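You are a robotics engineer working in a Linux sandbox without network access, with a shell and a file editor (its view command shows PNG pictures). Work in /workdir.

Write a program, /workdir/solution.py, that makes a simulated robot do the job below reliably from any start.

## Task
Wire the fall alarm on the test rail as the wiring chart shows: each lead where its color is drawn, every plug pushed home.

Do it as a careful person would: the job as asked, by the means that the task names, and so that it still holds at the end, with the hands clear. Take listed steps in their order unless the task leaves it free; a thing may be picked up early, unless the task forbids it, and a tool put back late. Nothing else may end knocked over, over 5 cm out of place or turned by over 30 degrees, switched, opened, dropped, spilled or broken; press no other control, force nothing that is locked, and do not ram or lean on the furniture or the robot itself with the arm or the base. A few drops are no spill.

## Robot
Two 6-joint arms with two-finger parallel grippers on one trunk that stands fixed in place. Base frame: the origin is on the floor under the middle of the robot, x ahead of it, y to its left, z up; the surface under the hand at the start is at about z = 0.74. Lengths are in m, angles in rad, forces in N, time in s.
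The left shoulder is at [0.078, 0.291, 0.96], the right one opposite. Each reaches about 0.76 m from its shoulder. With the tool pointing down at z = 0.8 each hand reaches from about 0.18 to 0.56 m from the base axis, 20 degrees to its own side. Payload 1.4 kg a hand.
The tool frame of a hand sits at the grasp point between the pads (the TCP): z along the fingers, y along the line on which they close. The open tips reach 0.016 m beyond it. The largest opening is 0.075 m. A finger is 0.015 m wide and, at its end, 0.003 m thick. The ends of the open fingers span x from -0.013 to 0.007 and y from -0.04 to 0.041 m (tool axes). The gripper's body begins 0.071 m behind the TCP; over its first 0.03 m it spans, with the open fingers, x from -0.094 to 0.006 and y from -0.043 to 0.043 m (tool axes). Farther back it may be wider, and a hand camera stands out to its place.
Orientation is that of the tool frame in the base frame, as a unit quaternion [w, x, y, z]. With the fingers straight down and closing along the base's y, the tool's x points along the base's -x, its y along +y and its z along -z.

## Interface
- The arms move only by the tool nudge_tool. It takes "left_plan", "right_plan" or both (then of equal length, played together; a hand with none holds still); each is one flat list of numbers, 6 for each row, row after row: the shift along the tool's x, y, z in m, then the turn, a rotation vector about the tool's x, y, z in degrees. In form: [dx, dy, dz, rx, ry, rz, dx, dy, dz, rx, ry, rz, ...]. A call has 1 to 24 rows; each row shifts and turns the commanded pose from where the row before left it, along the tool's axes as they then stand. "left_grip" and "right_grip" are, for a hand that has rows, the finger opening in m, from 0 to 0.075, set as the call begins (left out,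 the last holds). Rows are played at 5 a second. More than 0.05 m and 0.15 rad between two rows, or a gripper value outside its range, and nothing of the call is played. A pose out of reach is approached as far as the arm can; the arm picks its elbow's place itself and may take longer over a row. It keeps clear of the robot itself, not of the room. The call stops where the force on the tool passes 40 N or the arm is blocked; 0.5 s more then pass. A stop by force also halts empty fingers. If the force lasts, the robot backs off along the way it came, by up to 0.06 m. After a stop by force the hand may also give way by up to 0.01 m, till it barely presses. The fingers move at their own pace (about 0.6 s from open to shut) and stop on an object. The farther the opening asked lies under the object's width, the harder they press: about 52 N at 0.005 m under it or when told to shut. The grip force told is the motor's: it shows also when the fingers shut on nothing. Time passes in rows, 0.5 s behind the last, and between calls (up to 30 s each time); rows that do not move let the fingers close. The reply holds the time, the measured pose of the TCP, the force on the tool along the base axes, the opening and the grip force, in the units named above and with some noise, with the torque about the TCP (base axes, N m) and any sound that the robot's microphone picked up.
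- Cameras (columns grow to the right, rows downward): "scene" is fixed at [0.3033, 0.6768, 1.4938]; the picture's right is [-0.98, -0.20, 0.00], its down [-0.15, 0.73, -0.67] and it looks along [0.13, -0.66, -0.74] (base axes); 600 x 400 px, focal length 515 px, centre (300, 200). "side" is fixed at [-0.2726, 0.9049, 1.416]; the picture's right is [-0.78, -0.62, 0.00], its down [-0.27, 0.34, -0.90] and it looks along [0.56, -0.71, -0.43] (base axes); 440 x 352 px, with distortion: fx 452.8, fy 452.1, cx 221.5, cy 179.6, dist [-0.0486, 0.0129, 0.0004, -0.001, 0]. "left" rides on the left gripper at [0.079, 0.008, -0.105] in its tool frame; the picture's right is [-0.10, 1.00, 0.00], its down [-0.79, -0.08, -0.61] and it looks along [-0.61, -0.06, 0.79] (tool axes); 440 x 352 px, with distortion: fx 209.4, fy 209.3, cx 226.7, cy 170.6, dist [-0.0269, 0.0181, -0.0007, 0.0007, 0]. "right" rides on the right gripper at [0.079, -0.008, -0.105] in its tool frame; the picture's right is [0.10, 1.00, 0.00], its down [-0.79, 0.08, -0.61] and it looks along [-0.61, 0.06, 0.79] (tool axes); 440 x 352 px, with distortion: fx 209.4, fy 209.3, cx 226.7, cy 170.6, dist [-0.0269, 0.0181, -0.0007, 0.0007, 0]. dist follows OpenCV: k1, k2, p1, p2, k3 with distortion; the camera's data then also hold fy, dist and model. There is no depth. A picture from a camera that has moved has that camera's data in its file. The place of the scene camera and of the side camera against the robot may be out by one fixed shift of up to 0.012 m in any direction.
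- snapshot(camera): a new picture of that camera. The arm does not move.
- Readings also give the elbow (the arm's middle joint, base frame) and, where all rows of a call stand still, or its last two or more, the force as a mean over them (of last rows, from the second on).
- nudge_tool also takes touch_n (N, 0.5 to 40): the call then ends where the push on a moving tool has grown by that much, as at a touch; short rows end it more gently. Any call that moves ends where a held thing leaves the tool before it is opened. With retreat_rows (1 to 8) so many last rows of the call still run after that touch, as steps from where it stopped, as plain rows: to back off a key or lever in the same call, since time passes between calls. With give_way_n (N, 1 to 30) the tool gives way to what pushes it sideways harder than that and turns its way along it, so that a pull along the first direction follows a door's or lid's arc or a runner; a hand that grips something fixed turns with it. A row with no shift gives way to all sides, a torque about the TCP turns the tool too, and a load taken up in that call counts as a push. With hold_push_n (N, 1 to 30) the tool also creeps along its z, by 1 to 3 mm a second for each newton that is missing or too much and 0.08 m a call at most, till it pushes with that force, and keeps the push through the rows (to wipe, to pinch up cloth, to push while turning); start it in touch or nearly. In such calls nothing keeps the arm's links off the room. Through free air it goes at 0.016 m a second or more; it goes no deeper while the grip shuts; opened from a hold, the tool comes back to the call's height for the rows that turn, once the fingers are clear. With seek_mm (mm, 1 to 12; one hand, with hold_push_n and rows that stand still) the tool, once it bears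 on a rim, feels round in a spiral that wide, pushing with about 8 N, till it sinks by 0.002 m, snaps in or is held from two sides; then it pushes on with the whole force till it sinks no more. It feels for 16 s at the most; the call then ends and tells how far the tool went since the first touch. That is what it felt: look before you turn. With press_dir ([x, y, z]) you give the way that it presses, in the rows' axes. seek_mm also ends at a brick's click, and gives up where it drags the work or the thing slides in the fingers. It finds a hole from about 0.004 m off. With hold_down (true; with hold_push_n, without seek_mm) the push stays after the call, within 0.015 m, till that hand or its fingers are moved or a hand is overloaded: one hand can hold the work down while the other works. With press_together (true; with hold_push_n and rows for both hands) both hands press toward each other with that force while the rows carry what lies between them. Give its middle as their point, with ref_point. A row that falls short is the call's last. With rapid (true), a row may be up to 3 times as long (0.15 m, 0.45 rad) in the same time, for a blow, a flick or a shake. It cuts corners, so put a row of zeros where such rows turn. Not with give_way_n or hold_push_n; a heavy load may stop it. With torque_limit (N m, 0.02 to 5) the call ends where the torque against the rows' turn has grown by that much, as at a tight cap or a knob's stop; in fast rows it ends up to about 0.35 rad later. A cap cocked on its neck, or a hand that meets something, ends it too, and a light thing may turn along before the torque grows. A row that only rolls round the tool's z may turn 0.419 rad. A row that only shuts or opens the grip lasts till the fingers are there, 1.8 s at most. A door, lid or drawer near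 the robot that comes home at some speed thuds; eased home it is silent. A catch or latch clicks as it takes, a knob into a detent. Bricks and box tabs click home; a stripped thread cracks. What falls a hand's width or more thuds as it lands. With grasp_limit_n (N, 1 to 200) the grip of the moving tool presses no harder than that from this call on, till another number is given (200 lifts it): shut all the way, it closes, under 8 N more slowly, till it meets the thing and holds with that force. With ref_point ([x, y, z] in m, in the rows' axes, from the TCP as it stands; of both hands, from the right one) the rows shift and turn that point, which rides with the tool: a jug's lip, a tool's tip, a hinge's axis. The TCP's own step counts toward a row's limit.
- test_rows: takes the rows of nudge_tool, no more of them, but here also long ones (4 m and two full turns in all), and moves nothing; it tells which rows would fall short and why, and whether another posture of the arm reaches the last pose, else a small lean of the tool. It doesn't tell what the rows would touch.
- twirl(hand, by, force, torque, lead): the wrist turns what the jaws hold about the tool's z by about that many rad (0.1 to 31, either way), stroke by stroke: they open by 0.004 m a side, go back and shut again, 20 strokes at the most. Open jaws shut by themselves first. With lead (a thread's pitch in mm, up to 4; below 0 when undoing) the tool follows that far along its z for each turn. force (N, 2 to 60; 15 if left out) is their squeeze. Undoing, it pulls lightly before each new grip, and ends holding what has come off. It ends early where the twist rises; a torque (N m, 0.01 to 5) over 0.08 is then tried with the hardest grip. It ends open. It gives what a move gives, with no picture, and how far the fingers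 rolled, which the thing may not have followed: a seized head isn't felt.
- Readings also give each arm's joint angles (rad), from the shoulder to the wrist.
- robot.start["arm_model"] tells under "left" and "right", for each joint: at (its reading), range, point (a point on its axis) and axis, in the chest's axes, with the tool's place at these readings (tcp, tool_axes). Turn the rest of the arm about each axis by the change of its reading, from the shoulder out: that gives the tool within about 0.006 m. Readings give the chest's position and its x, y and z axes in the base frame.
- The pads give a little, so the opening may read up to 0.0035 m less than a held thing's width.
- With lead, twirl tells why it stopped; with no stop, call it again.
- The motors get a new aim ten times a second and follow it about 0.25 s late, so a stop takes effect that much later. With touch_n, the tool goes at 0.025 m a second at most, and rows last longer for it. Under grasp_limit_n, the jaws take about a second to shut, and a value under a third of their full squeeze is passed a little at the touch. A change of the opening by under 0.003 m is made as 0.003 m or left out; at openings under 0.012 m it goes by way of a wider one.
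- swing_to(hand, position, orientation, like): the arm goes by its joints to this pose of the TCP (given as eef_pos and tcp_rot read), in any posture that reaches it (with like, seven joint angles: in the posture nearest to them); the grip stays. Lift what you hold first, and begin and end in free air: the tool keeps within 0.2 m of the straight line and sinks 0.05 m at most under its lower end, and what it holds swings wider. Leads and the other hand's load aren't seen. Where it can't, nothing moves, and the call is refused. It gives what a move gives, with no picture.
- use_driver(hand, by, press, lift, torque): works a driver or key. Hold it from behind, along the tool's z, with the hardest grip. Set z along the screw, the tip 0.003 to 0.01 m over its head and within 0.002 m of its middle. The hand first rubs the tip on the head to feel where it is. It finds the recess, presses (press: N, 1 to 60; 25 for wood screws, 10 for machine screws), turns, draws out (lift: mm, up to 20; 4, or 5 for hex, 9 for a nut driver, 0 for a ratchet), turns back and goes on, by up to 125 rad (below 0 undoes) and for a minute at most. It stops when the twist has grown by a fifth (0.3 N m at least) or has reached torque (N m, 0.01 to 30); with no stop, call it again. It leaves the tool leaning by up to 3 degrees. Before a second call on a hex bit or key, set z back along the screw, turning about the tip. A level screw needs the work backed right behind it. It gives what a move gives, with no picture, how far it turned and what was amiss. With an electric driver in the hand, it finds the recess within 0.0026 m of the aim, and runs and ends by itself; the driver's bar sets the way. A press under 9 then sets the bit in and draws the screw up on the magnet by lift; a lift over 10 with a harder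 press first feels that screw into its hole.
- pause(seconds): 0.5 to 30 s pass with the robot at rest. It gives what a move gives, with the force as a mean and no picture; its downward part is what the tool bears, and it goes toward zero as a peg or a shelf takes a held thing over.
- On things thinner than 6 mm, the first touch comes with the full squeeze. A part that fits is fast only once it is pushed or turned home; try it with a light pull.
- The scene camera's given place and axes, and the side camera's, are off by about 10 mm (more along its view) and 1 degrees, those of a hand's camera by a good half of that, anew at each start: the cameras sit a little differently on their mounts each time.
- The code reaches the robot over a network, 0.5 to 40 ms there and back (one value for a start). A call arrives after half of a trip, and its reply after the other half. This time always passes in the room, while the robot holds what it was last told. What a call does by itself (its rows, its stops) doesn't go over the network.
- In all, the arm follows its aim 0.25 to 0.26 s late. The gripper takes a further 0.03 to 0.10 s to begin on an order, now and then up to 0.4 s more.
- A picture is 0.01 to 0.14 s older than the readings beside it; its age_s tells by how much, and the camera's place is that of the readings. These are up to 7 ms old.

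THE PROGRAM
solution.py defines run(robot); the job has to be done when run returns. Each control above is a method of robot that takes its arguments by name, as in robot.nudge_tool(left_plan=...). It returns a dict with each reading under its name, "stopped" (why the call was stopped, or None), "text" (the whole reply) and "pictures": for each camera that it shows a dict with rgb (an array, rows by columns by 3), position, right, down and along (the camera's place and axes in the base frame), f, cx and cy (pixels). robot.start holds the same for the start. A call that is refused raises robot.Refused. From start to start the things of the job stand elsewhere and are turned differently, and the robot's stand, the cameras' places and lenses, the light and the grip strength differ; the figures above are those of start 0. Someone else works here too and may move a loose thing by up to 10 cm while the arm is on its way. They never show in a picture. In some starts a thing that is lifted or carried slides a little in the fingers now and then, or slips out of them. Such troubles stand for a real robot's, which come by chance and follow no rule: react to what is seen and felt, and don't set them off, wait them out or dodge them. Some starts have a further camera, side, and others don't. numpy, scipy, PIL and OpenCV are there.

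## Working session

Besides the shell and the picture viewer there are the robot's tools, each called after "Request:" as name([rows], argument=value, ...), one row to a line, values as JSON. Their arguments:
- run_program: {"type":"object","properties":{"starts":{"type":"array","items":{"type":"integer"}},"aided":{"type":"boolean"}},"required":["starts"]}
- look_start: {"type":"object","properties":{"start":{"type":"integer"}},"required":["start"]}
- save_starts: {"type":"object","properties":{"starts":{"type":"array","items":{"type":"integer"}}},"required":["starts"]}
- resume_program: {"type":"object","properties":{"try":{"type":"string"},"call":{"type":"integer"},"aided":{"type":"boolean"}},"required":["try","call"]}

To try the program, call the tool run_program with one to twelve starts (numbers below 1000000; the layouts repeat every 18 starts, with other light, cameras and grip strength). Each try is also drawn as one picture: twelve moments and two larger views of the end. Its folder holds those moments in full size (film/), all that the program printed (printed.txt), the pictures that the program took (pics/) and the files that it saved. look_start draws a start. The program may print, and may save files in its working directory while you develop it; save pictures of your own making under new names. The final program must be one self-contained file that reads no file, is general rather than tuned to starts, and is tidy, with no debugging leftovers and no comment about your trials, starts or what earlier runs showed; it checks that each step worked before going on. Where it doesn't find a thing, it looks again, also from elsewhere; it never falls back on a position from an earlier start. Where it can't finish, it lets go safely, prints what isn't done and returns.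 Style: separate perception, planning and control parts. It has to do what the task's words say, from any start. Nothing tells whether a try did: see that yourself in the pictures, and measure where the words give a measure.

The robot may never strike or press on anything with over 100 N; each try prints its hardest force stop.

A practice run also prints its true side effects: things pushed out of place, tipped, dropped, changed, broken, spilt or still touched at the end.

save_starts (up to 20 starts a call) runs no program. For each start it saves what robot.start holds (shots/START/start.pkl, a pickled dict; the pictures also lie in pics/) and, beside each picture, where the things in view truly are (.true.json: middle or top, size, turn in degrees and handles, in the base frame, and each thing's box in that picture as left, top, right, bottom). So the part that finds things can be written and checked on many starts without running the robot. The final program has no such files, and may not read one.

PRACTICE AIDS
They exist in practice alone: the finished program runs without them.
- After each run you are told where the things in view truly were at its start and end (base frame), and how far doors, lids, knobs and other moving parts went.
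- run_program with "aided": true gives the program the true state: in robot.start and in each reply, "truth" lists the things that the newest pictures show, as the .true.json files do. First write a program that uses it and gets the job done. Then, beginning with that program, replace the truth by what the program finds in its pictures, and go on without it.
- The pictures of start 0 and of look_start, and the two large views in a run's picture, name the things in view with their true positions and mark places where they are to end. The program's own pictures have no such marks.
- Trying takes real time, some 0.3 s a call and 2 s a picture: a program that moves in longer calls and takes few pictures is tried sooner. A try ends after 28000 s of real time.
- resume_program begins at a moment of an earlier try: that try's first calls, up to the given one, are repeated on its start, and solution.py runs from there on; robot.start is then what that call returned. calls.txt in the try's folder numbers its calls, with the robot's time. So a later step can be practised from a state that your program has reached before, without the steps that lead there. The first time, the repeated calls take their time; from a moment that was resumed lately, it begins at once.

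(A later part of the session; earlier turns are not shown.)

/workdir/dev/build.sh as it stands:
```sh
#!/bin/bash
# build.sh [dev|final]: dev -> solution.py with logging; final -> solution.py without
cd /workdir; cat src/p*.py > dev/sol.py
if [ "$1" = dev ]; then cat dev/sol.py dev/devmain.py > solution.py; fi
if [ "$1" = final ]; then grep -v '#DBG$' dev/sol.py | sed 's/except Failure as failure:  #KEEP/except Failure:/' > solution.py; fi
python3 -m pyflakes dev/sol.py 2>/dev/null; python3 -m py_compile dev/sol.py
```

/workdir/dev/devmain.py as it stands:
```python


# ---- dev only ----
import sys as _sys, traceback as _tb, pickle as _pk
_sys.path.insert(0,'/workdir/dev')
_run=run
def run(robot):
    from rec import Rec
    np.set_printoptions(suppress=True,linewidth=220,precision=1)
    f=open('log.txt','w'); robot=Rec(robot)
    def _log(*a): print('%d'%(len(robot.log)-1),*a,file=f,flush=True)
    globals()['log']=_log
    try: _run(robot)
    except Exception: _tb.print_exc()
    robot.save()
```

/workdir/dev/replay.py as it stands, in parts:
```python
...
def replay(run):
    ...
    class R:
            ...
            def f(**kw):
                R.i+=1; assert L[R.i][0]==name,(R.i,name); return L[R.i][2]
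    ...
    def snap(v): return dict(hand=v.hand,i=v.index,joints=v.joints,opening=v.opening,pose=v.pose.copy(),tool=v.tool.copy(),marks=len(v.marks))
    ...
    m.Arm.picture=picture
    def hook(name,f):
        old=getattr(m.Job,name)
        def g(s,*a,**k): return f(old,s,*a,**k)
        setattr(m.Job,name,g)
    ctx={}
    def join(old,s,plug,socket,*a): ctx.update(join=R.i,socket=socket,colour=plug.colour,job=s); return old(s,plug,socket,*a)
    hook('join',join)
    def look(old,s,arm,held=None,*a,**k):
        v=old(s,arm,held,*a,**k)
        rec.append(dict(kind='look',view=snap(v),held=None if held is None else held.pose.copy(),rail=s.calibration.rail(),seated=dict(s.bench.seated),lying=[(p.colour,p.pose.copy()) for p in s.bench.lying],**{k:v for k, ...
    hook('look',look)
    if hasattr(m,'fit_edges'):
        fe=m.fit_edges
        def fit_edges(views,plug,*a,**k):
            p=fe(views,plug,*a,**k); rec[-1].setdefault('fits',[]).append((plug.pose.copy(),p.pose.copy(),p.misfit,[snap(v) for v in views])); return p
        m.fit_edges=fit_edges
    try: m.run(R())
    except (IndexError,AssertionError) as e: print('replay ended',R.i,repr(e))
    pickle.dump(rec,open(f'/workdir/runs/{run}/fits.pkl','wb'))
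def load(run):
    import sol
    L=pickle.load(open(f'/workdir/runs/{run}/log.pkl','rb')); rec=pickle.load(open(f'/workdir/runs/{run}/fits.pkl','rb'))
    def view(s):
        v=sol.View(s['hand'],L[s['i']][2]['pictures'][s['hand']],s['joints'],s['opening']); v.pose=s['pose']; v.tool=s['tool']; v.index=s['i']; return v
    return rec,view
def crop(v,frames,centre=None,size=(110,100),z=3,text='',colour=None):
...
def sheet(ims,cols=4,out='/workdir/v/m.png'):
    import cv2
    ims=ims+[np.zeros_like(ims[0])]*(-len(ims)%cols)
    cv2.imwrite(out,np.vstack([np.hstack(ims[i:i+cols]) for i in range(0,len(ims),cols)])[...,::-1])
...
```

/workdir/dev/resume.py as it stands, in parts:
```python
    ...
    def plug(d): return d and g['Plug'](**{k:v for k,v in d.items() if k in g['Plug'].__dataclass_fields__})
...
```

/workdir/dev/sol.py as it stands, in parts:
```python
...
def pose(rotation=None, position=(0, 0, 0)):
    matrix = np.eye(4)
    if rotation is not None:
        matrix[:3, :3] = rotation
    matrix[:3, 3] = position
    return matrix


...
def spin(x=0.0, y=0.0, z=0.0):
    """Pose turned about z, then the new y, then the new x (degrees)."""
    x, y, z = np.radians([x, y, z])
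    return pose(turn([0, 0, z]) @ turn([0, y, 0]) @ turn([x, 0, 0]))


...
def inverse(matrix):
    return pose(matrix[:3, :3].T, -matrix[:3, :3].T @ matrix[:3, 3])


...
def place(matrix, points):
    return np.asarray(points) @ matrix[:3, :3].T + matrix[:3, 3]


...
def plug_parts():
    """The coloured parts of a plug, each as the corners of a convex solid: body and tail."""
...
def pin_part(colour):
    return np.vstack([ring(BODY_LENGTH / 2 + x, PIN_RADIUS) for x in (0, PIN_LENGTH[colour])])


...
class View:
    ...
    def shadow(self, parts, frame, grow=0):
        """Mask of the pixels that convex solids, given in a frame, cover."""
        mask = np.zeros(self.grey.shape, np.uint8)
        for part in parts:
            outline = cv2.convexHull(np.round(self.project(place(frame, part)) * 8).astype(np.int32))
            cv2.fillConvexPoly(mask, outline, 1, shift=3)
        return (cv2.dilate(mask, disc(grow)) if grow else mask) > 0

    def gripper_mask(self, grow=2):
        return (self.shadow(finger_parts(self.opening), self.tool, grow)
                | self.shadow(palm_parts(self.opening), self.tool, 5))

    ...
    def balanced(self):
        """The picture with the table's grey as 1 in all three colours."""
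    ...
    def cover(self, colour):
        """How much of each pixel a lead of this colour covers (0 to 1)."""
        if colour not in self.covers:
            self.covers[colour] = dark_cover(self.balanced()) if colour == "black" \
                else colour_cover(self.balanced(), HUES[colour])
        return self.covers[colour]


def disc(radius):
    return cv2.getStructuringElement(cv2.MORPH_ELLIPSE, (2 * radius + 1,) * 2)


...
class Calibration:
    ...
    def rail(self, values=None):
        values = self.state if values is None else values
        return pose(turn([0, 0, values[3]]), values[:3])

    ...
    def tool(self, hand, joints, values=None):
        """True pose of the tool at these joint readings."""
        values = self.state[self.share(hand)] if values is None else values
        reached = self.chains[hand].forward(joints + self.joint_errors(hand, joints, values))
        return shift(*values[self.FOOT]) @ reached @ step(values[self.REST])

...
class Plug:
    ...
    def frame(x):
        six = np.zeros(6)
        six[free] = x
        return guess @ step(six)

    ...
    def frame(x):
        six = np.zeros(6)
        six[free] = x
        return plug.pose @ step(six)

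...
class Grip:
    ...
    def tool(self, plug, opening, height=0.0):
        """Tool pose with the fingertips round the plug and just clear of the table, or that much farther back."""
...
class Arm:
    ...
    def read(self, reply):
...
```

View /workdir/runs/010_start2/film.png

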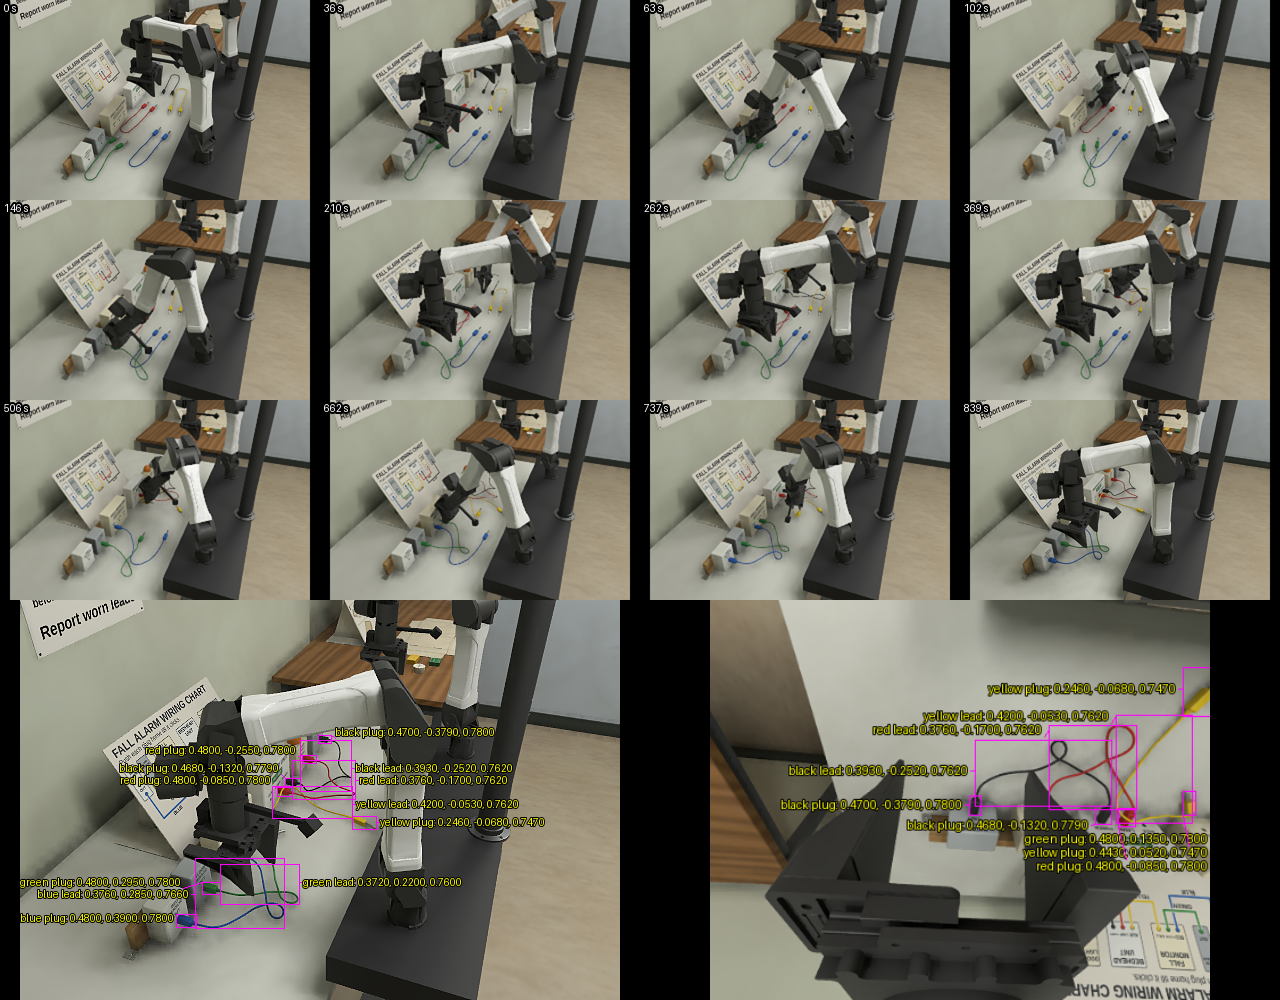

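```bash
cd /workdir; awk '$1>=256 && $1<=400' runs/010_start2/log.txt | cut -c1-170 | grep -v "look left 0"
```

```text
256    look right 4 [ 0.1 -0.4  0.1  0.1  0.5 -0.2]
256 FAILURE the plug is no longer where it was
256 JOIN yellow 5 [-117.2 -141.4  -31.9] -103 ('left', 40, 0, 0) t=469
260    lying [ 2.3 -1.8  0.   0.8 -0.6 -4.8] misfit 0.50
262    lying [ 4.5 -1.8 -1.9 -2.2  1.5 -7.6] misfit 0.50
264    lying [ 5.6 -1.7 -2.4  1.5 -1.  -4.4] misfit 0.57
264    hand off [1.9 2.2 4.1]
266    closed 0.0143 [ 3.4 -0.  15.6]
268    held [ 3.8 -0.5  5.8  0.1  1.2  0.1] misfit 0.32 width 0.0143
270    look left 10 [ 0.8  1.2  1.8 -0.4  0.3  0.3]
270    held [ 0.1  0.1 -0.9 -0.   0.2 -0.1] misfit 0.30 width 0.0143
272    at -28 [-28.6  -2.6   3.3  -0.3  -0.5   0.1]
273    look left 6 [-0.3 -0.9 -1.2  0.4 -0.2  0.1]
273    held [2.7 0.2 0.2 0.4 1.6 0. ] misfit 0.38 width 0.0143
274    at -0.019 [-21.1  -1.2  -1.4   0.5   1.2  -0.3] [-1.  1. -1.  1. -1. -1.]
275    at -0.012 [-12.6  -0.8  -0.4   0.5   0.9  -0.2] [-1.  1. -1.  1. -1. -1.]
276    look left 5 [ 0.1 -0.2 -0.2  0.1 -0.  -0. ]
276    held [ 0.2 -0.1 -0.1 -0.2  0.2  0. ] misfit 0.45 width 0.0140
277    at -0.007 [-10.1   0.3   0.    0.2   1.1  -0.3] [-1.  1. -1.  1. -1. -1.]
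278    at -0.004 [-4.1 -0.   0.5 -0.1  0.8  0.2] [-1.  1. -1.  1. -1. -1.]
279    entered [ 8.3 -0.6  0.4  0.3  0.4  0.1] [-2.8  2.1 -0.4]
280    push 6 [17.7  4.7  0.   1.7  0.6  0.4] [-1.7  0.3  1. ] [0.0, 0.0, 0.03]
281    push 20 [22.   6.6 -0.4  3.2  1.   0.3] [-1.8 -1.1  1.5] [-0.01, -0.06, 0.0]
282    push 20 [23.3  5.7 -1.6  4.4  1.9 -0.5] [-3.5  0.   2.4] [-0.03, -0.1, 0.03]
283    push 26 [22.8  5.6 -2.4  5.4  2.5 -1.2] [-2.7 -1.   1.8] [0.04, -0.07, -0.01]
284    push 31 [23.1  5.6 -3.9  6.3  3.2 -1.9] [-3.8 -0.1  1.9] [-0.03, -0.11, -0.01]
285    STOP left stopped in row 9 (left hand): the arm was blocked; the commanded pose  [-2.9 -0.3  1.8]
285    push 35 [24.2  6.  -4.2  6.9  3.2 -2.4] [-2.9 -0.3  1.8] [-0.04, -0.05, -0.03]
287    held [-0.8  0.2  0.9 -0.7 -1.5 -0.2] misfit 0.51 width 0.0140
290    look left 5 [ 0.4  1.1  0.1 -0.1  0.1  0.2]
290    seated? gap 7.0 fill 0.21 range 0.41
290   left 5 NOT SNAPPED inf
290 JOIN yellow 4 [-41.4 -77.  -31.9] -132 ('left', 0, 17, 0) t=537
293 FAILURE the plug is no longer where it was
293 JOIN yellow 4 [-53.4 -80.  -31.9] -118 ('left', 0, 12, 0) t=544
295    lying [-1.6 -0.2  0.  -4.6  0.3 -0.4] misfit 0.45
297    lying [ 1.1  2.  -2.5 -2.4 -0.4 -1.4] misfit 0.54
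299    lying [ 1.8  2.4 -2.2 -7.2  0.9 -0.8] misfit 0.65
299    hand off [-2.6 -1.1 13.6]
301    closed 0.0000 [-1.2 -0.  24.7]
304 FAILURE the fingers did not close flat on the plug
304 JOIN yellow 4 [-60.1 -71.2 -31.9] -135 ('left', 0, 6, 0) t=558
306    lying [-0.1  0.6  0.  -7.9 -0.3  0.4] misfit 0.28
308    lying [-2.7 -0.4  2.9 -7.2  0.2 -0.1] misfit 0.36
310    lying [-3.  -0.4  3.1 -7.4  0.8  0.7] misfit 0.36
310    hand off [-0.2  0.1  0.1]
311    closed 0.0143 [ 1.  -0.  12.1]
313    held [ 0.8 -0.4 -0.2 -0.5  1.2  0.2] misfit 0.16 width 0.0143
313   lay down at [-110.   -60.   -31.9] 0.0
316    look left 6 [ 1.  -0.2  0.6 -0.3  0.2  0.2]
316    held [ 0.1  0.  -0.   0.3 -0.1 -0.2] misfit 0.22 width 0.0143
321 JOIN yellow 4 [-132.9  -39.4  -31.9] -75 ('left', 40, 0, 0) t=587
323    look left 3 [ 0.6 -0.4  0.   0.3  0.3 -0.3]
323    lying [ 0.5  0.3  0.  -1.7  0.1  0.4] misfit 0.32
325    look left 3 [-0.4  0.6 -0.7 -0.3  0.  -0. ]
325    lying [-1.9  0.1  1.2 -0.1 -1.1  7.1] misfit 0.44
327    lying [ 1.1  0.4  0.2 -2.  -0.9 -1.2] misfit 0.48
327    hand off [-3.8 -2.   0.5]
328    closed 0.0192 [-2.6  0.  17.5]
331    look left 4 [ 0.6 -0.8  0.3  0.2  0.2 -0. ]
331 FAILURE the fingers did not close flat on the plug
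331 JOIN blue 0 [-221.1  108.7  -31.9] -102 ('left', 40, 0, 0) t=602
333 FAILURE the plug is no longer where it was
333 JOIN green 3 [-127.8  158.4  -31.9] -90 ('left', 40, 0, 0) t=605
335    look left 4 [-0.4  0.1  0.2 -0.2  0.2  0.2]
335    lying [-1.   0.2  0.   0.2  2.   1.2] misfit 0.17
337    lying [-0.1 -0.3 -0.5 -0.9  1.7  1.9] misfit 0.42
339    lying [ 0.3 -0.7 -0.7  0.6  1.6  0.8] misfit 0.30
339    hand off [-1.4  0.8 -0.1]
340    closed 0.0140 [-1.2 -0.  15.3]
342    look left 4 [ 1.   0.8 -0.3 -0.2  0.2 -0.2]
342    held [ 0.1 -0.4  0.1 -0.2 -0.   0.1] misfit 0.17 width 0.0140
345    look left 10 [-0.4 -0.   0.5  0.1 -0.2  0.3]
345    held [-0.1  0.1  0.1  0.2 -0.1 -0.1] misfit 0.15 width 0.0140
347    at -28 [-27.9  -3.3   0.3  -0.5  -0.3  -0.1]
348    look left 3 [-0.3 -1.  -0.8  0.3 -0.2  0.2]
348    held [ 0.3  0.1 -0.  -0.   0.2 -0. ] misfit 0.26 width 0.0140
349    at -0.019 [-19.3   0.5  -0.6  -0.2  -0.3  -0. ] [-1.  1. -1.  1. -1. -1.]
350    at -0.012 [-11.8   0.4   1.4   0.1  -0.7  -0.2] [-1.  1. -1.  1. -1. -1.]
351    look left 4 [-0.2 -0.6 -0.1 -0.1  0.  -0.1]
351    held [ 0.2 -0.  -0.1 -0.1 -0.   0. ] misfit 0.30 width 0.0140
352    at -0.007 [-10.5  -0.6   0.5  -0.7  -0.2  -0.2] [-1.  1. -1.  1. -1. -1.]
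353    at -0.004 [-4.4 -0.4  0.9 -0.7 -0.3  0. ] [-1.  1. -1.  1. -1. -1.]
354    at -0.003 [-4.7 -0.1  0.  -0.7 -0.3  0. ] [-1.  1. -1.  1. -1. -1.]
355    entered [ 2.   1.2 -2.1 -0.1  0.1 -0.4] [-5.7  1.3  4. ]
356    push 6 [ 2.8  1.  -1.7  0.4  1.5 -0.7] [-8.3  0.  10.1] [0.01, -0.41, 0.02]
359    look left 7 [ 0.6  1.8  0.7 -0.2  0.2 -0.2]
359    held [ 0.  -0.1  0.  -0.  -0.2 -0. ] misfit 0.15 width 0.0140
361    at -28 [-30.   -2.3   0.8   0.3  -0.4  -0.1]
362    look left 5 [-0.1 -0.9 -0.7  0.4 -0.2  0.3]
362    held [ 0.1  0.1  0.1  0.1  0.2 -0. ] misfit 0.26 width 0.0140
363    at -0.019 [-18.2  -0.6   1.    0.4  -0.7   0.1] [-1.  1. -1.  1. -1. -1.]
364    at -0.012 [-15.1   1.6  -1.   -1.9   0.5   0.1] [-1.  1. -1.  1. -1. -1.]
365    look left 5 [-0.4 -0.5 -0.1 -0.2 -0.  -0.1]
365    held [ 0.  -0.  -0.2 -0.   0.   0. ] misfit 0.30 width 0.0140
366    at -0.007 [-7.4 -0.6  0.1 -1.6  0.2 -0. ] [-1.  1. -1.  1. -1. -1.]
367    entered [ 3.5  0.3 -1.  -0.9  0.3 -0.6] [-5.5  1.   3. ]
368    push 6 [17.5 -1.9  0.3 -1.4 -0.3 -0.8] [ 2.8 -1.3 -1. ] [0.05, 0.09, -0.03]
369    heard snap
369    push 20 [30.1 -1.9  0.2 -1.6 -0.7 -0.6] [ 1.6 -0.4 -0.3] [0.02, 0.04, 0.02]
371    held [ 0.3 -0.1 -0.1 -0.1  0.   0. ] misfit 0.50 width 0.0140
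374    look left 3 [-0.4  0.8  0.5 -0.2 -0.1 -0.2]
374    seated? gap 0.0 fill 0.90 range 0.39
374   left 3 snapped 0.0
374 JOIN blue 0 [-223.7  106.4  -31.9] -88 ('left', 40, 0, 0) t=671
376    look left 5 [ 0.9 -0.7  0.3  0.5  0.4 -0. ]
376    lying [ 0.5  0.2  0.  -0.1 -0.6  0.3] misfit 0.10
378    look left 5 [-0.1  0.3  0.1 -0.   0.   0.1]
378    lying [ 2.3  0.6 -0.8 -0.2 -1.1  0.1] misfit 0.08
380    lying [ 1.3  0.6 -0.1 -0.6 -0.9  0.2] misfit 0.28
380    hand off [0.1 0.4 0.9]
381    closed 0.0140 [ 0.8 -0.  15.1]
383    look left 5 [ 0.3  0.2 -0.1 -0.1  0.1 -0.2]
383    held [ 1.2 -0.7  0.   0.4  0.7  0.2] misfit 0.15 width 0.0140
386    held [-0.4  0.2 -0.5 -0.4  0.9 -0. ] misfit 0.16 width 0.0140
388    at -28 [-24.2   2.9   6.8   0.4  -1.6  -0.2]
389    look left 3 [-0.7 -0.3 -1.2  0.3 -0.2 -0.4]
389    held [-0.5  0.   0.3 -0.2 -0.6 -0. ] misfit 0.15 width 0.0140
390    at -0.019 [-18.7   1.6  -0.1   1.4  -1.1   0.3] [ 1.  1. -1. -1.  1.  1.]
391    at -0.012 [-10.1   1.4   2.    1.6  -1.7  -0. ] [ 1.  1. -1. -1.  1.  1.]
392    held [-0.1  0.   0.1 -0.1 -0.3 -0. ] misfit 0.15 width 0.0140
393    at -0.007 [-12.3  -1.2  -1.5   0.8   0.8   0.1] [ 1.  1. -1.  1.  1.  1.]
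394    at -0.004 [-4.1  0.  -0.6  0.8  0.6 -0.1] [ 1.  1. -1.  1.  1.  1.]
395    entered [ 4.6 -1.  -1.2  0.5  0.5  0. ] [-2.7  0.2  0.5]
396    push 6 [17.8  0.2 -0.1  0.8 -0.4  0. ] [ 5.2  0.8 -3.7] [-0.01, 0.17, 0.05]
397    heard snap
397    push 20 [29.7  0.7 -0.   0.6 -1.   0.2] [ 1.3  0.4 -0.6] [0.0, 0.08, 0.05]
399    held [ 1.2 -0.2 -0.5  0.2  0.3  0. ] misfit 0.37 width 0.0140
```

```bash
cd /workdir; awk '$1>=400' runs/010_start2/log.txt | cut -c1-170 | grep -v "look left 0" | head -90
python3 - <<'E'
import re
s=open('dev/replay.py').read()
a=s.index("    def hook(name,f):"); b=s.index("    if hasattr(m,'fit_edges')")
s=s[:a]+'''    def hook(cls,name,f):
        old=getattr(cls,name)
        def g(s,*a,**k): return f(old,s,*a,**k)
        setattr(cls,name,g)
    ctx={}
    def join(old,s,plug,socket,*a): ctx.update(join=R.i,socket=socket,colour=plug.colour,target=plug.pose.copy()); return old(s,plug,socket,*a)
    hook(m.Job,'join',join)
    def look(old,s,*a,**k):
        v=old(s,*a,**k); held=s.held
        rec.append(dict(kind='look',view=snap(v),held=None if held is None else held.pose.copy(),rail=s.calibration.rail(),seated=dict(s.bench.seated),lying=[(p.colour,p.pose.copy()) for p in s.bench.lying],**ctx)); return v
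    hook(m.Worker,'look',look)
'''+s[b:]
open('dev/replay.py','w').write(s)
E
dev/build.sh; (time python3 dev/replay.py 010_start2) 2>&1 | tail -5
```

```text
402    seated? gap 2.5 fill 0.88 range 0.38
402   left 0 snapped 0.0024999999999999996
402 JOIN yellow 4 [-137.   -31.8  -31.8] 79 ('right', 40, 0, 0) t=720
405    look right 0 [ 0.1  0.3 -0.1  0.  -0.3  0.1]
405 FAILURE the plug is no longer where it was
405 JOIN yellow 4 [-138.5  -22.8  -31.8] -81 ('left', 40, 0, 0) t=728
408    look left 4 [ 0.7  1.4 -0.1 -0.3  0.3 -0.3]
408 FAILURE the plug is no longer where it was
408 JOIN yellow 4 [-137.6  -35.5  -31.8] 84 ('right', 40, 0, 0) t=737
411    look right 0 [ 0.  0. -0.  0. -0.  0.]
411 FAILURE the plug is no longer where it was
411 JOIN yellow 4 [-139.   -22.   -31.8] -80 ('left', 40, 0, 0) t=747
414    look left 4 [ 0.   0.1 -0.   0.   0.   0. ]
414 FAILURE the plug is no longer where it was
414 JOIN yellow 4 [-137.5  -35.9  -31.8] 83 ('right', 40, 0, 0) t=756
417    look right 0 [ 0.  0. -0.  0. -0.  0.]
417    lying [ 5.3  0.3  0.  -4.2 -0.   2.1] misfit 0.63
419    look right 0 [ 0.  0. -0.  0. -0.  0.]
419    lying [ 3.1  0.1  1.2 -8.   0.6  3.1] misfit 0.61
421    look right 0 [ 0.  0. -0.  0. -0.  0.]
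421    lying [ 5.7  0.1 -0.8 -8.6  1.9  0.5] misfit 0.57
421    hand off [-2.2 -0.5  4. ]
423    closed 0.0143 [-0.  -0.  16.2]
425    look right 4 [ 1.9 -0.9  0.4  0.1  0.4  0.6]
425    held [-3.1  0.2  5.2 -0.2  0.6 -0.1] misfit 0.21 width 0.0143
427    look right 7 [-1.1  0.5  0.2  0.4 -0.2 -0.5]
427    held [-0.8 -0.6  1.5  0.6 -2.7  0.2] misfit 0.41 width 0.0143
429    at -28 [-27.1   2.    4.5   0.8  -0.2   0.1]
430    look right 6 [ 0.7  1.2 -1.  -0.3 -0.1 -0.2]
430    held [ 1.4  0.1 -1.  -0.6  0.7 -0.1] misfit 0.54 width 0.0143
431    at -0.019 [-19.2   0.4   0.7  -0.1   0.3  -0. ] [-1.  1. -1.  1. -1. -1.]
432    at -0.012 [-11.5   0.7   1.6  -0.2   0.1   0.1] [-1.  1. -1.  1. -1. -1.]
433    look right 0 [-0.3 -0.2  0.1 -0.   0.   0.1]
433    held [ 0.8  0.4 -0.3 -0.3 -0.5  0. ] misfit 0.45 width 0.0140
434    at -0.007 [-8.5 -1.1 -0.1 -0.1  0.1 -0.1] [-1.  1. -1.  1. -1. -1.]
435    at -0.004 [-5.9  0.2 -0.5  1.1  1.2  0.1] [-1.  1. -1.  1. -1. -1.]
436    entered [ 5.3 -1.5 -1.1  0.6  1.   0.1] [-2.6 -2.9  0.5]
437    push 6 [11.5 -2.2 -2.5 -0.1  0.8 -0.2] [ 0.7  1.7 -0.1] [-0.01, 0.0, 0.02]
438    push 20 [16.8 -0.1 -3.3 -0.6  1.   0. ] [-1.1 -0.   0.4] [-0.04, -0.03, -0.02]
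439    push 20 [19.3  0.9 -3.4 -1.6  1.7  0.6] [-3.  -1.9  1. ] [0.01, -0.03, -0.03]
440    push 26 [20.1  1.2 -3.9 -2.3  2.2  0.8] [-0.5  1.8  3.3] [-0.04, -0.11, -0.02]
441    push 31 [20.6  1.3 -4.2 -3.5  2.4  1.4] [-4.  -1.2  3.4] [0.0, -0.16, -0.01]
442    STOP right stopped in row 10 (right hand): the force on the tool passed its limit [-2.8  1.7  2.2]
442    push 35 [22.8  0.1 -2.9 -4.5  2.4  1.8] [-2.8  1.7  2.2] [0.02, -0.04, 0.02]
444    look right 0 [-0.4 -0.3  0.2 -0.   0.   0.1]
444    held [ 0.4  0.1 -0.2  0.3 -0.8  0.1] misfit 0.57 width 0.0140
447    look right 0 [-0.1 -0.1  0.  -0.   0.   0. ]
447    seated? gap 4.0 fill 0.00 range 0.36
447   left 4 NOT SNAPPED inf
449    look right 6 [-0.1 -1.2 -0.1  0.3 -0.1  0.2]
449    seated? gap 0.5 fill 0.16 range 0.33
449    seated? gap -1.0 fill 0.86 range 0.31
449    seated? gap 0.5 fill 0.86 range 0.32
451    look right 6 [ 0.1  0.8 -0.5 -0.3  0.1  0.1]
451    seated? gap -1.5 fill 0.87 range 0.31
451    seated? gap -1.0 fill 0.88 range 0.34
454    look left 6 [-0.1 -1.1 -1.5  0.2 -0.3  0.1]
454    seated? gap -0.5 fill 0.84 range 0.32
454    seated? gap -0.5 fill 0.87 range 0.32
454    seated? gap 2.5 fill 0.09 range 0.33
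456    look left 5 [-0.7  0.   0.5  0.3 -0.  -0. ]
456    seated? gap -1.0 fill 0.85 range 0.32
456    seated? gap -1.0 fill 0.85 range 0.33
seated 10 {'green': 0, 'red': 0, 'black': 0, 'yellow': 2, 'blue': 0} t=839

real	1m4.592s
user	1m3.830s
sys	0m0.830s
```

```bash
cd /workdir; cat > /tmp/a.py <<'E'
import sys; sys.path.insert(0,'/workdir/dev')
from replay import *
import sol
rec,view=load('010_start2')
ims=[]
for r in rec:
    i=r['view']['i']
    if i in (254,256,260,264,268,273,323,327,405,408,411,414,417,421,425,430):
        v=view(r['view'])
        fr=[r['target']] if r['held'] is None else [v.tool@r['held']]
        if 'fits' in r: fr=[r['fits'][-1][1]]
        ims.append(crop(v,fr,size=(150,120),z=2,text=str(i),colour='yellow'))
sheet(ims,4)
E
python3 /tmp/a.py
```

```text
(no output)
```

View /workdir/v/m.png

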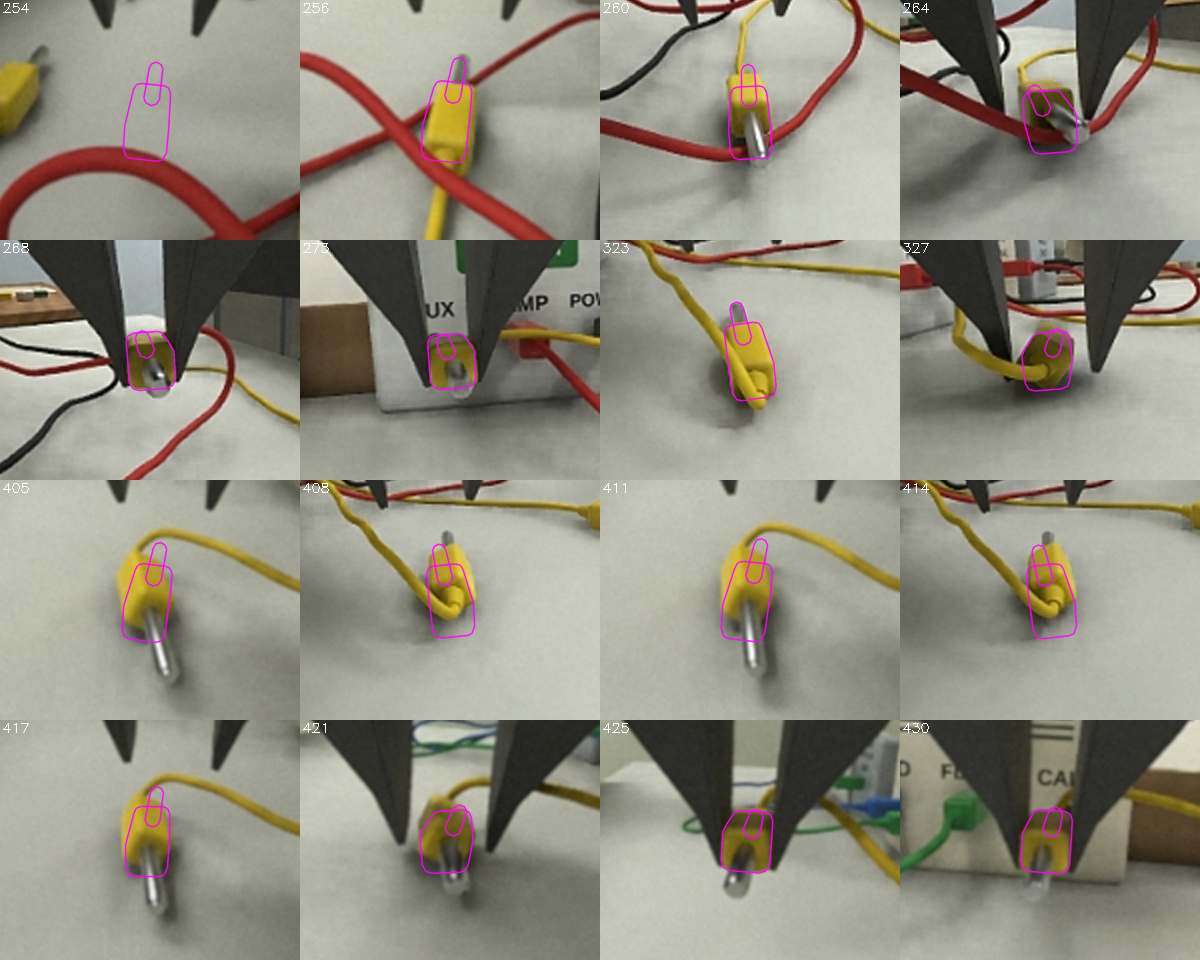

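```bash
cd /workdir
(python3 dev/replay.py 010_start0 & python3 dev/replay.py 010_start1; wait) 2>&1 | tail -3
cat > /tmp/b.py <<'E'
import sys; sys.path.insert(0,'/workdir/dev')
from replay import *
from sol import *
def ev(view,colour,frame):
    hidden=view.gripper_mask(0)
    pin=view.shadow([pin_part(colour)],frame@spin(z=180))&view.shadow(plug_parts(),frame)&~hidden
    pin=cv2.erode(pin.astype(np.uint8),disc(1))>0
    return view.cover(colour)[pin].mean(),pin.sum()
out={}
for run in ('009_start0','010_start0','010_start1','010_start2'):
    rec,view=load(run)
    for r in rec:
        if r['held'] is None or 'fits' not in r: continue
        v=view(r['view']); F=r['fits'][-1][1]
        if r['held'][2,0]<0: print('flipgrip',run,v.index); F=F@spin(z=180)
        e,n=ev(v,r['colour'],F)
        out.setdefault(r['colour'],[]).append((round(float(e),2),int(n),run[-1],v.index))
for c,l in out.items(): print(c,len(l),sorted(l)[:14], np.median([x[0] for x in l]))
E
python3 /tmp/b.py
```

```text
seated 10 {'green': 0, 'yellow': 0} t=684
seated 10 {'black': 0, 'red': 0, 'blue': 0} t=728
flipgrip 009_start0 117
flipgrip 009_start0 119
flipgrip 010_start0 68
flipgrip 010_start0 71
flipgrip 010_start2 38
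green 45 [(0.56, 90, '2', 38), (0.95, 126, '0', 40), (0.98, 141, '2', 35), (0.99, 118, '0', 127), (0.99, 118, '0', 143), (0.99, 118, '1', 41), (0.99, 119, '0', 44), (0.99, 119, '0', 134), (0.99, 120, '0', 118), (0.99, 121, '0', 121), (0.99, 122, '0', 139), (0.99, 122, '2', 72), (0.99, 123, '2', 345), (0.99, 124, '0', 136)] 1.0
black 40 [(1.0, 94, '1', 100), (1.0, 95, '1', 93), (1.0, 97, '1', 85), (1.0, 97, '1', 90), (1.0, 100, '1', 87), (1.0, 101, '1', 215), (1.0, 101, '1', 218), (1.0, 101, '1', 221), (1.0, 102, '1', 213), (1.0, 103, '1', 230), (1.0, 107, '0', 223), (1.0, 108, '0', 105), (1.0, 108, '0', 225), (1.0, 108, '0', 228)] 1.0
red 48 [(0.18, 116, '0', 119), (0.39, 119, '0', 117), (0.55, 92, '0', 68), (0.56, 93, '0', 71), (0.9, 110, '0', 314), (0.97, 117, '1', 67), (0.97, 140, '2', 56), (0.98, 101, '1', 188), (0.98, 102, '0', 237), (0.98, 103, '0', 240), (0.98, 117, '1', 69), (0.98, 125, '0', 161), (0.98, 143, '2', 58), (0.99, 101, '1', 182)] 0.99
blue 46 [(0.98, 125, '0', 372), (0.98, 129, '0', 411), (0.99, 120, '0', 377), (0.99, 122, '0', 313), (0.99, 122, '0', 374), (0.99, 122, '0', 381), (0.99, 122, '1', 154), (0.99, 123, '0', 265), (0.99, 123, '0', 298), (0.99, 123, '2', 234), (0.99, 124, '0', 335), (0.99, 124, '0', 344), (0.99, 125, '0', 329), (0.99, 126, '0', 263)] 0.99
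yellow 43 [(0.08, 129, '2', 270), (0.09, 125, '2', 268), (0.19, 123, '2', 273), (0.19, 123, '2', 276), (0.26, 122, '2', 287), (0.47, 135, '2', 430), (0.48, 136, '2', 427), (0.51, 137, '2', 433), (0.53, 140, '2', 425), (0.55, 129, '2', 444), (0.7, 126, '0', 358), (0.98, 141, '2', 313), (0.98, 141, '2', 316), (0.99, 112, '0', 267)] 1.0
```

```bash
cd /workdir; cat > /tmp/a.py <<'E'
import sys; sys.path.insert(0,'/workdir/dev')
from replay import *
import sol,cv2
ims=[]
for run,ii in (('009_start0',(358,314,117,119,105)),('010_start2',(425,430,268))):
  rec,view=load(run)
  for r in rec:
    i=r['view']['i']
    if i in ii:
        v=view(r['view'])
        fr=[r['fits'][-1][1]]
        ims.append(crop(v,fr,size=(60,60),z=4,text=str(i)))
        v.rgb=np.repeat(v.cover(r['colour'])[...,None]*255,3,2)
        ims.append(crop(v,fr,size=(60,60),z=4,text=str(i)))
sheet(ims,4)
E
python3 /tmp/a.py
```

```text
(no output)
```

View /workdir/v/m.png

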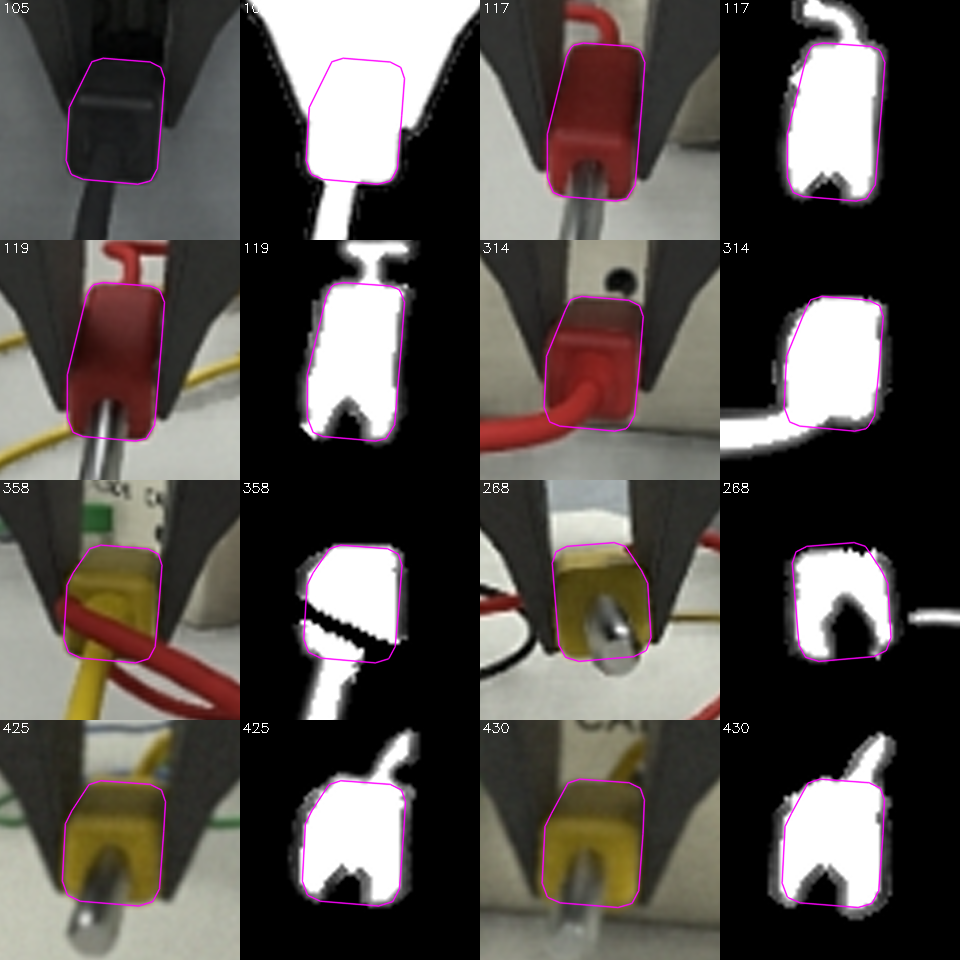

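```bash
cd /workdir; cat > /tmp/b.py <<'E'
import sys; sys.path.insert(0,'/workdir/dev')
from replay import *
from sol import *
def ev(view,colour,frame):
    body=view.shadow(plug_parts()[:1],frame)&~view.gripper_mask(0)
    pin=view.shadow([pin_part(colour)],frame@spin(z=180))&body
    body=cv2.erode(body.astype(np.uint8),disc(1))>0
    g=view.balanced().min(2)
    return np.percentile(g[pin&body],70)-np.percentile(g[body&~pin],40),(pin&body).sum()
out={}
for run in ('009_start0','010_start0','010_start1','010_start2'):
    rec,view=load(run)
    for r in rec:
        if r['held'] is None or 'fits' not in r: continue
        v=view(r['view']); F=r['fits'][-1][1]
        if place(inverse(F),v.pose[:3,3])[0]>0: print('flipgrip',run,v.index); F=F@spin(z=180)
        e,n=ev(v,r['colour'],F)
        out.setdefault(r['colour'],[]).append((round(float(e),2),int(n),run[-1],v.index))
for c,l in out.items(): print(c,len(l),sorted(l)[::-1][:14 if c=='yellow' else 6], np.median([x[0] for x in l]))
E
python3 /tmp/b.py
```

```text
flipgrip 009_start0 117
flipgrip 009_start0 119
green 45 [(0.15, 66, '2', 35), (0.1, 60, '2', 38), (0.05, 154, '2', 77), (0.05, 154, '2', 74), (0.05, 152, '2', 80), (0.04, 159, '1', 53)] 0.02
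black 40 [(0.06, 121, '1', 100), (0.04, 151, '2', 154), (0.03, 151, '0', 216), (0.03, 150, '0', 207), (0.03, 149, '0', 201), (0.03, 148, '0', 204)] 0.01
red 48 [(0.23, 100, '0', 119), (0.17, 106, '0', 117), (0.15, 57, '0', 68), (0.1, 49, '1', 69), (0.1, 49, '1', 67), (0.07, 136, '0', 255)] 0.03
blue 46 [(0.12, 175, '0', 445), (0.11, 164, '0', 468), (0.06, 163, '0', 411), (0.06, 160, '0', 263), (0.04, 179, '0', 441), (0.04, 168, '0', 438)] 0.01
yellow 43 [(0.48, 155, '2', 268), (0.36, 162, '2', 270), (0.34, 154, '2', 273), (0.34, 152, '2', 276), (0.28, 155, '2', 287), (0.2, 169, '2', 430), (0.18, 171, '2', 427), (0.18, 169, '2', 433), (0.13, 71, '2', 313), (0.12, 161, '2', 444), (0.09, 70, '2', 316), (0.08, 172, '2', 425), (0.04, 159, '1', 314), (0.03, 146, '1', 266)] 0.01
```

```bash
cd /workdir; cat dev/t_dir.py; cat dev/replay8.py | head -40; cp -r src /tmp/src_v2
```

```text
import sys,time,json; sys.path.insert(0,'/workdir/dev')
from sol import *
import sol,pickle
np.set_printoptions(suppress=True,linewidth=220,precision=2)
def true_plugs(n):
    T=json.load(open(f'/workdir/shots/{n}/pics/000_scene.true.json'))['things']
    return [(t['name'].split()[0],shift(*t['centre'])@spin(z=t['yaw']+90)@shift(-0.001 if t['name'][:5]=='black' else -0.011,0,0)) for t in T if t['name'].endswith('plug')]
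if __name__=='__main__':
  D=pickle.load(open('/tmp/v8.pkl','rb')); R=[]
  for n,(cal,V,st) in enumerate(D):
    T=true_plugs(n)
    for h in HANDS:
      for k,(v,q) in enumerate(V[h]):
        if k>4: continue
        v.covers={}; hid=v.gripper_mask(2)
        for c in PIN_LENGTH:
            for p in find_lying_plugs(v,c,cal.rail(),hid):
                if p.range>0.45: continue
                ds=[difference(P,p.pose) for cc,P in T if cc==c]
                d=min(ds,key=lambda d:np.linalg.norm(d[:2])) if ds else np.full(6,9.)
                R.append((n,h,k,c,d,p))
  pickle.dump(R,open('/tmp/plugs.pkl','wb'))
  near=[r for r in R if np.linalg.norm(r[4][:2])<0.02]
  print(len(R),'false',[(r[0],r[1][0],r[2],r[3],round(r[5].misfit,2),round(r[5].range,2)) for r in R if np.linalg.norm(r[4][:2])>=0.02])
  print('bad dir',[(r[0],r[1][0],r[2],r[3],int(np.degrees(r[4][5])),round(r[5].misfit,2),round(r[5].range,2),round(getattr(r[5],'sureness',0),2)) for r in near if abs(r[4][5])>0.35])
  if hasattr(R[0][5],'sureness'): print(np.percentile([r[5].sureness for r in near],[1,5,10,25,50,90]))
"""rebuild calibration + views of the survey logs runs/008_*"""
import sys,time; sys.path.insert(0,'/workdir/dev')
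from sol import *
import pickle
class Fake:
    def __init__(s,st): s.start=st
def load(n):
    L=pickle.load(open(f'/workdir/runs/008_start{n}/log.pkl','rb')); st=L[0][2]
    cal=Calibration(st,{h:Chain(st,h) for h in HANDS}); arms={h:Arm(Fake(st),h,cal) for h in HANDS}
    V={h:[] for h in HANDS}
    for name,kw,r in L[1:]:
        if name=='nudge_tool':
            for h in HANDS: arms[h].read(r)
        if name=='snapshot':
            h=kw['camera']; V[h].append((View(h,r['pictures'][h],arms[h].joints,arms[h].width),arms[h].joints))
    for h in HANDS:
        cal.find_mount([v for v,q in V[h][:5]])
        for n,k in enumerate((0,1,4,2,3)):
            v,q=V[h][k]
            s=dict(reach=(0.14,0.04),depths=np.arange(-0.06,0.061,0.01),rolls=(-4,-2,0,2,4),yaws=(-8,-4,0,4,8)) if n==0 else dict(reach=(0.02,0.02),depths=(-0.01,0,0.01),rolls=(-1.5,0,1.5),yaws=(0,)) if n<3 else None
            cal.locate(v,search=s)
        for v,q in V[h][:5]: cal.settle(v)
        for v,q in V[h][5:]: cal.locate(v)
    return cal,V,st
if __name__=='__main__':
    pickle.dump([load(n) for n in range(9)],open('/tmp/v8.pkl','wb'))
```

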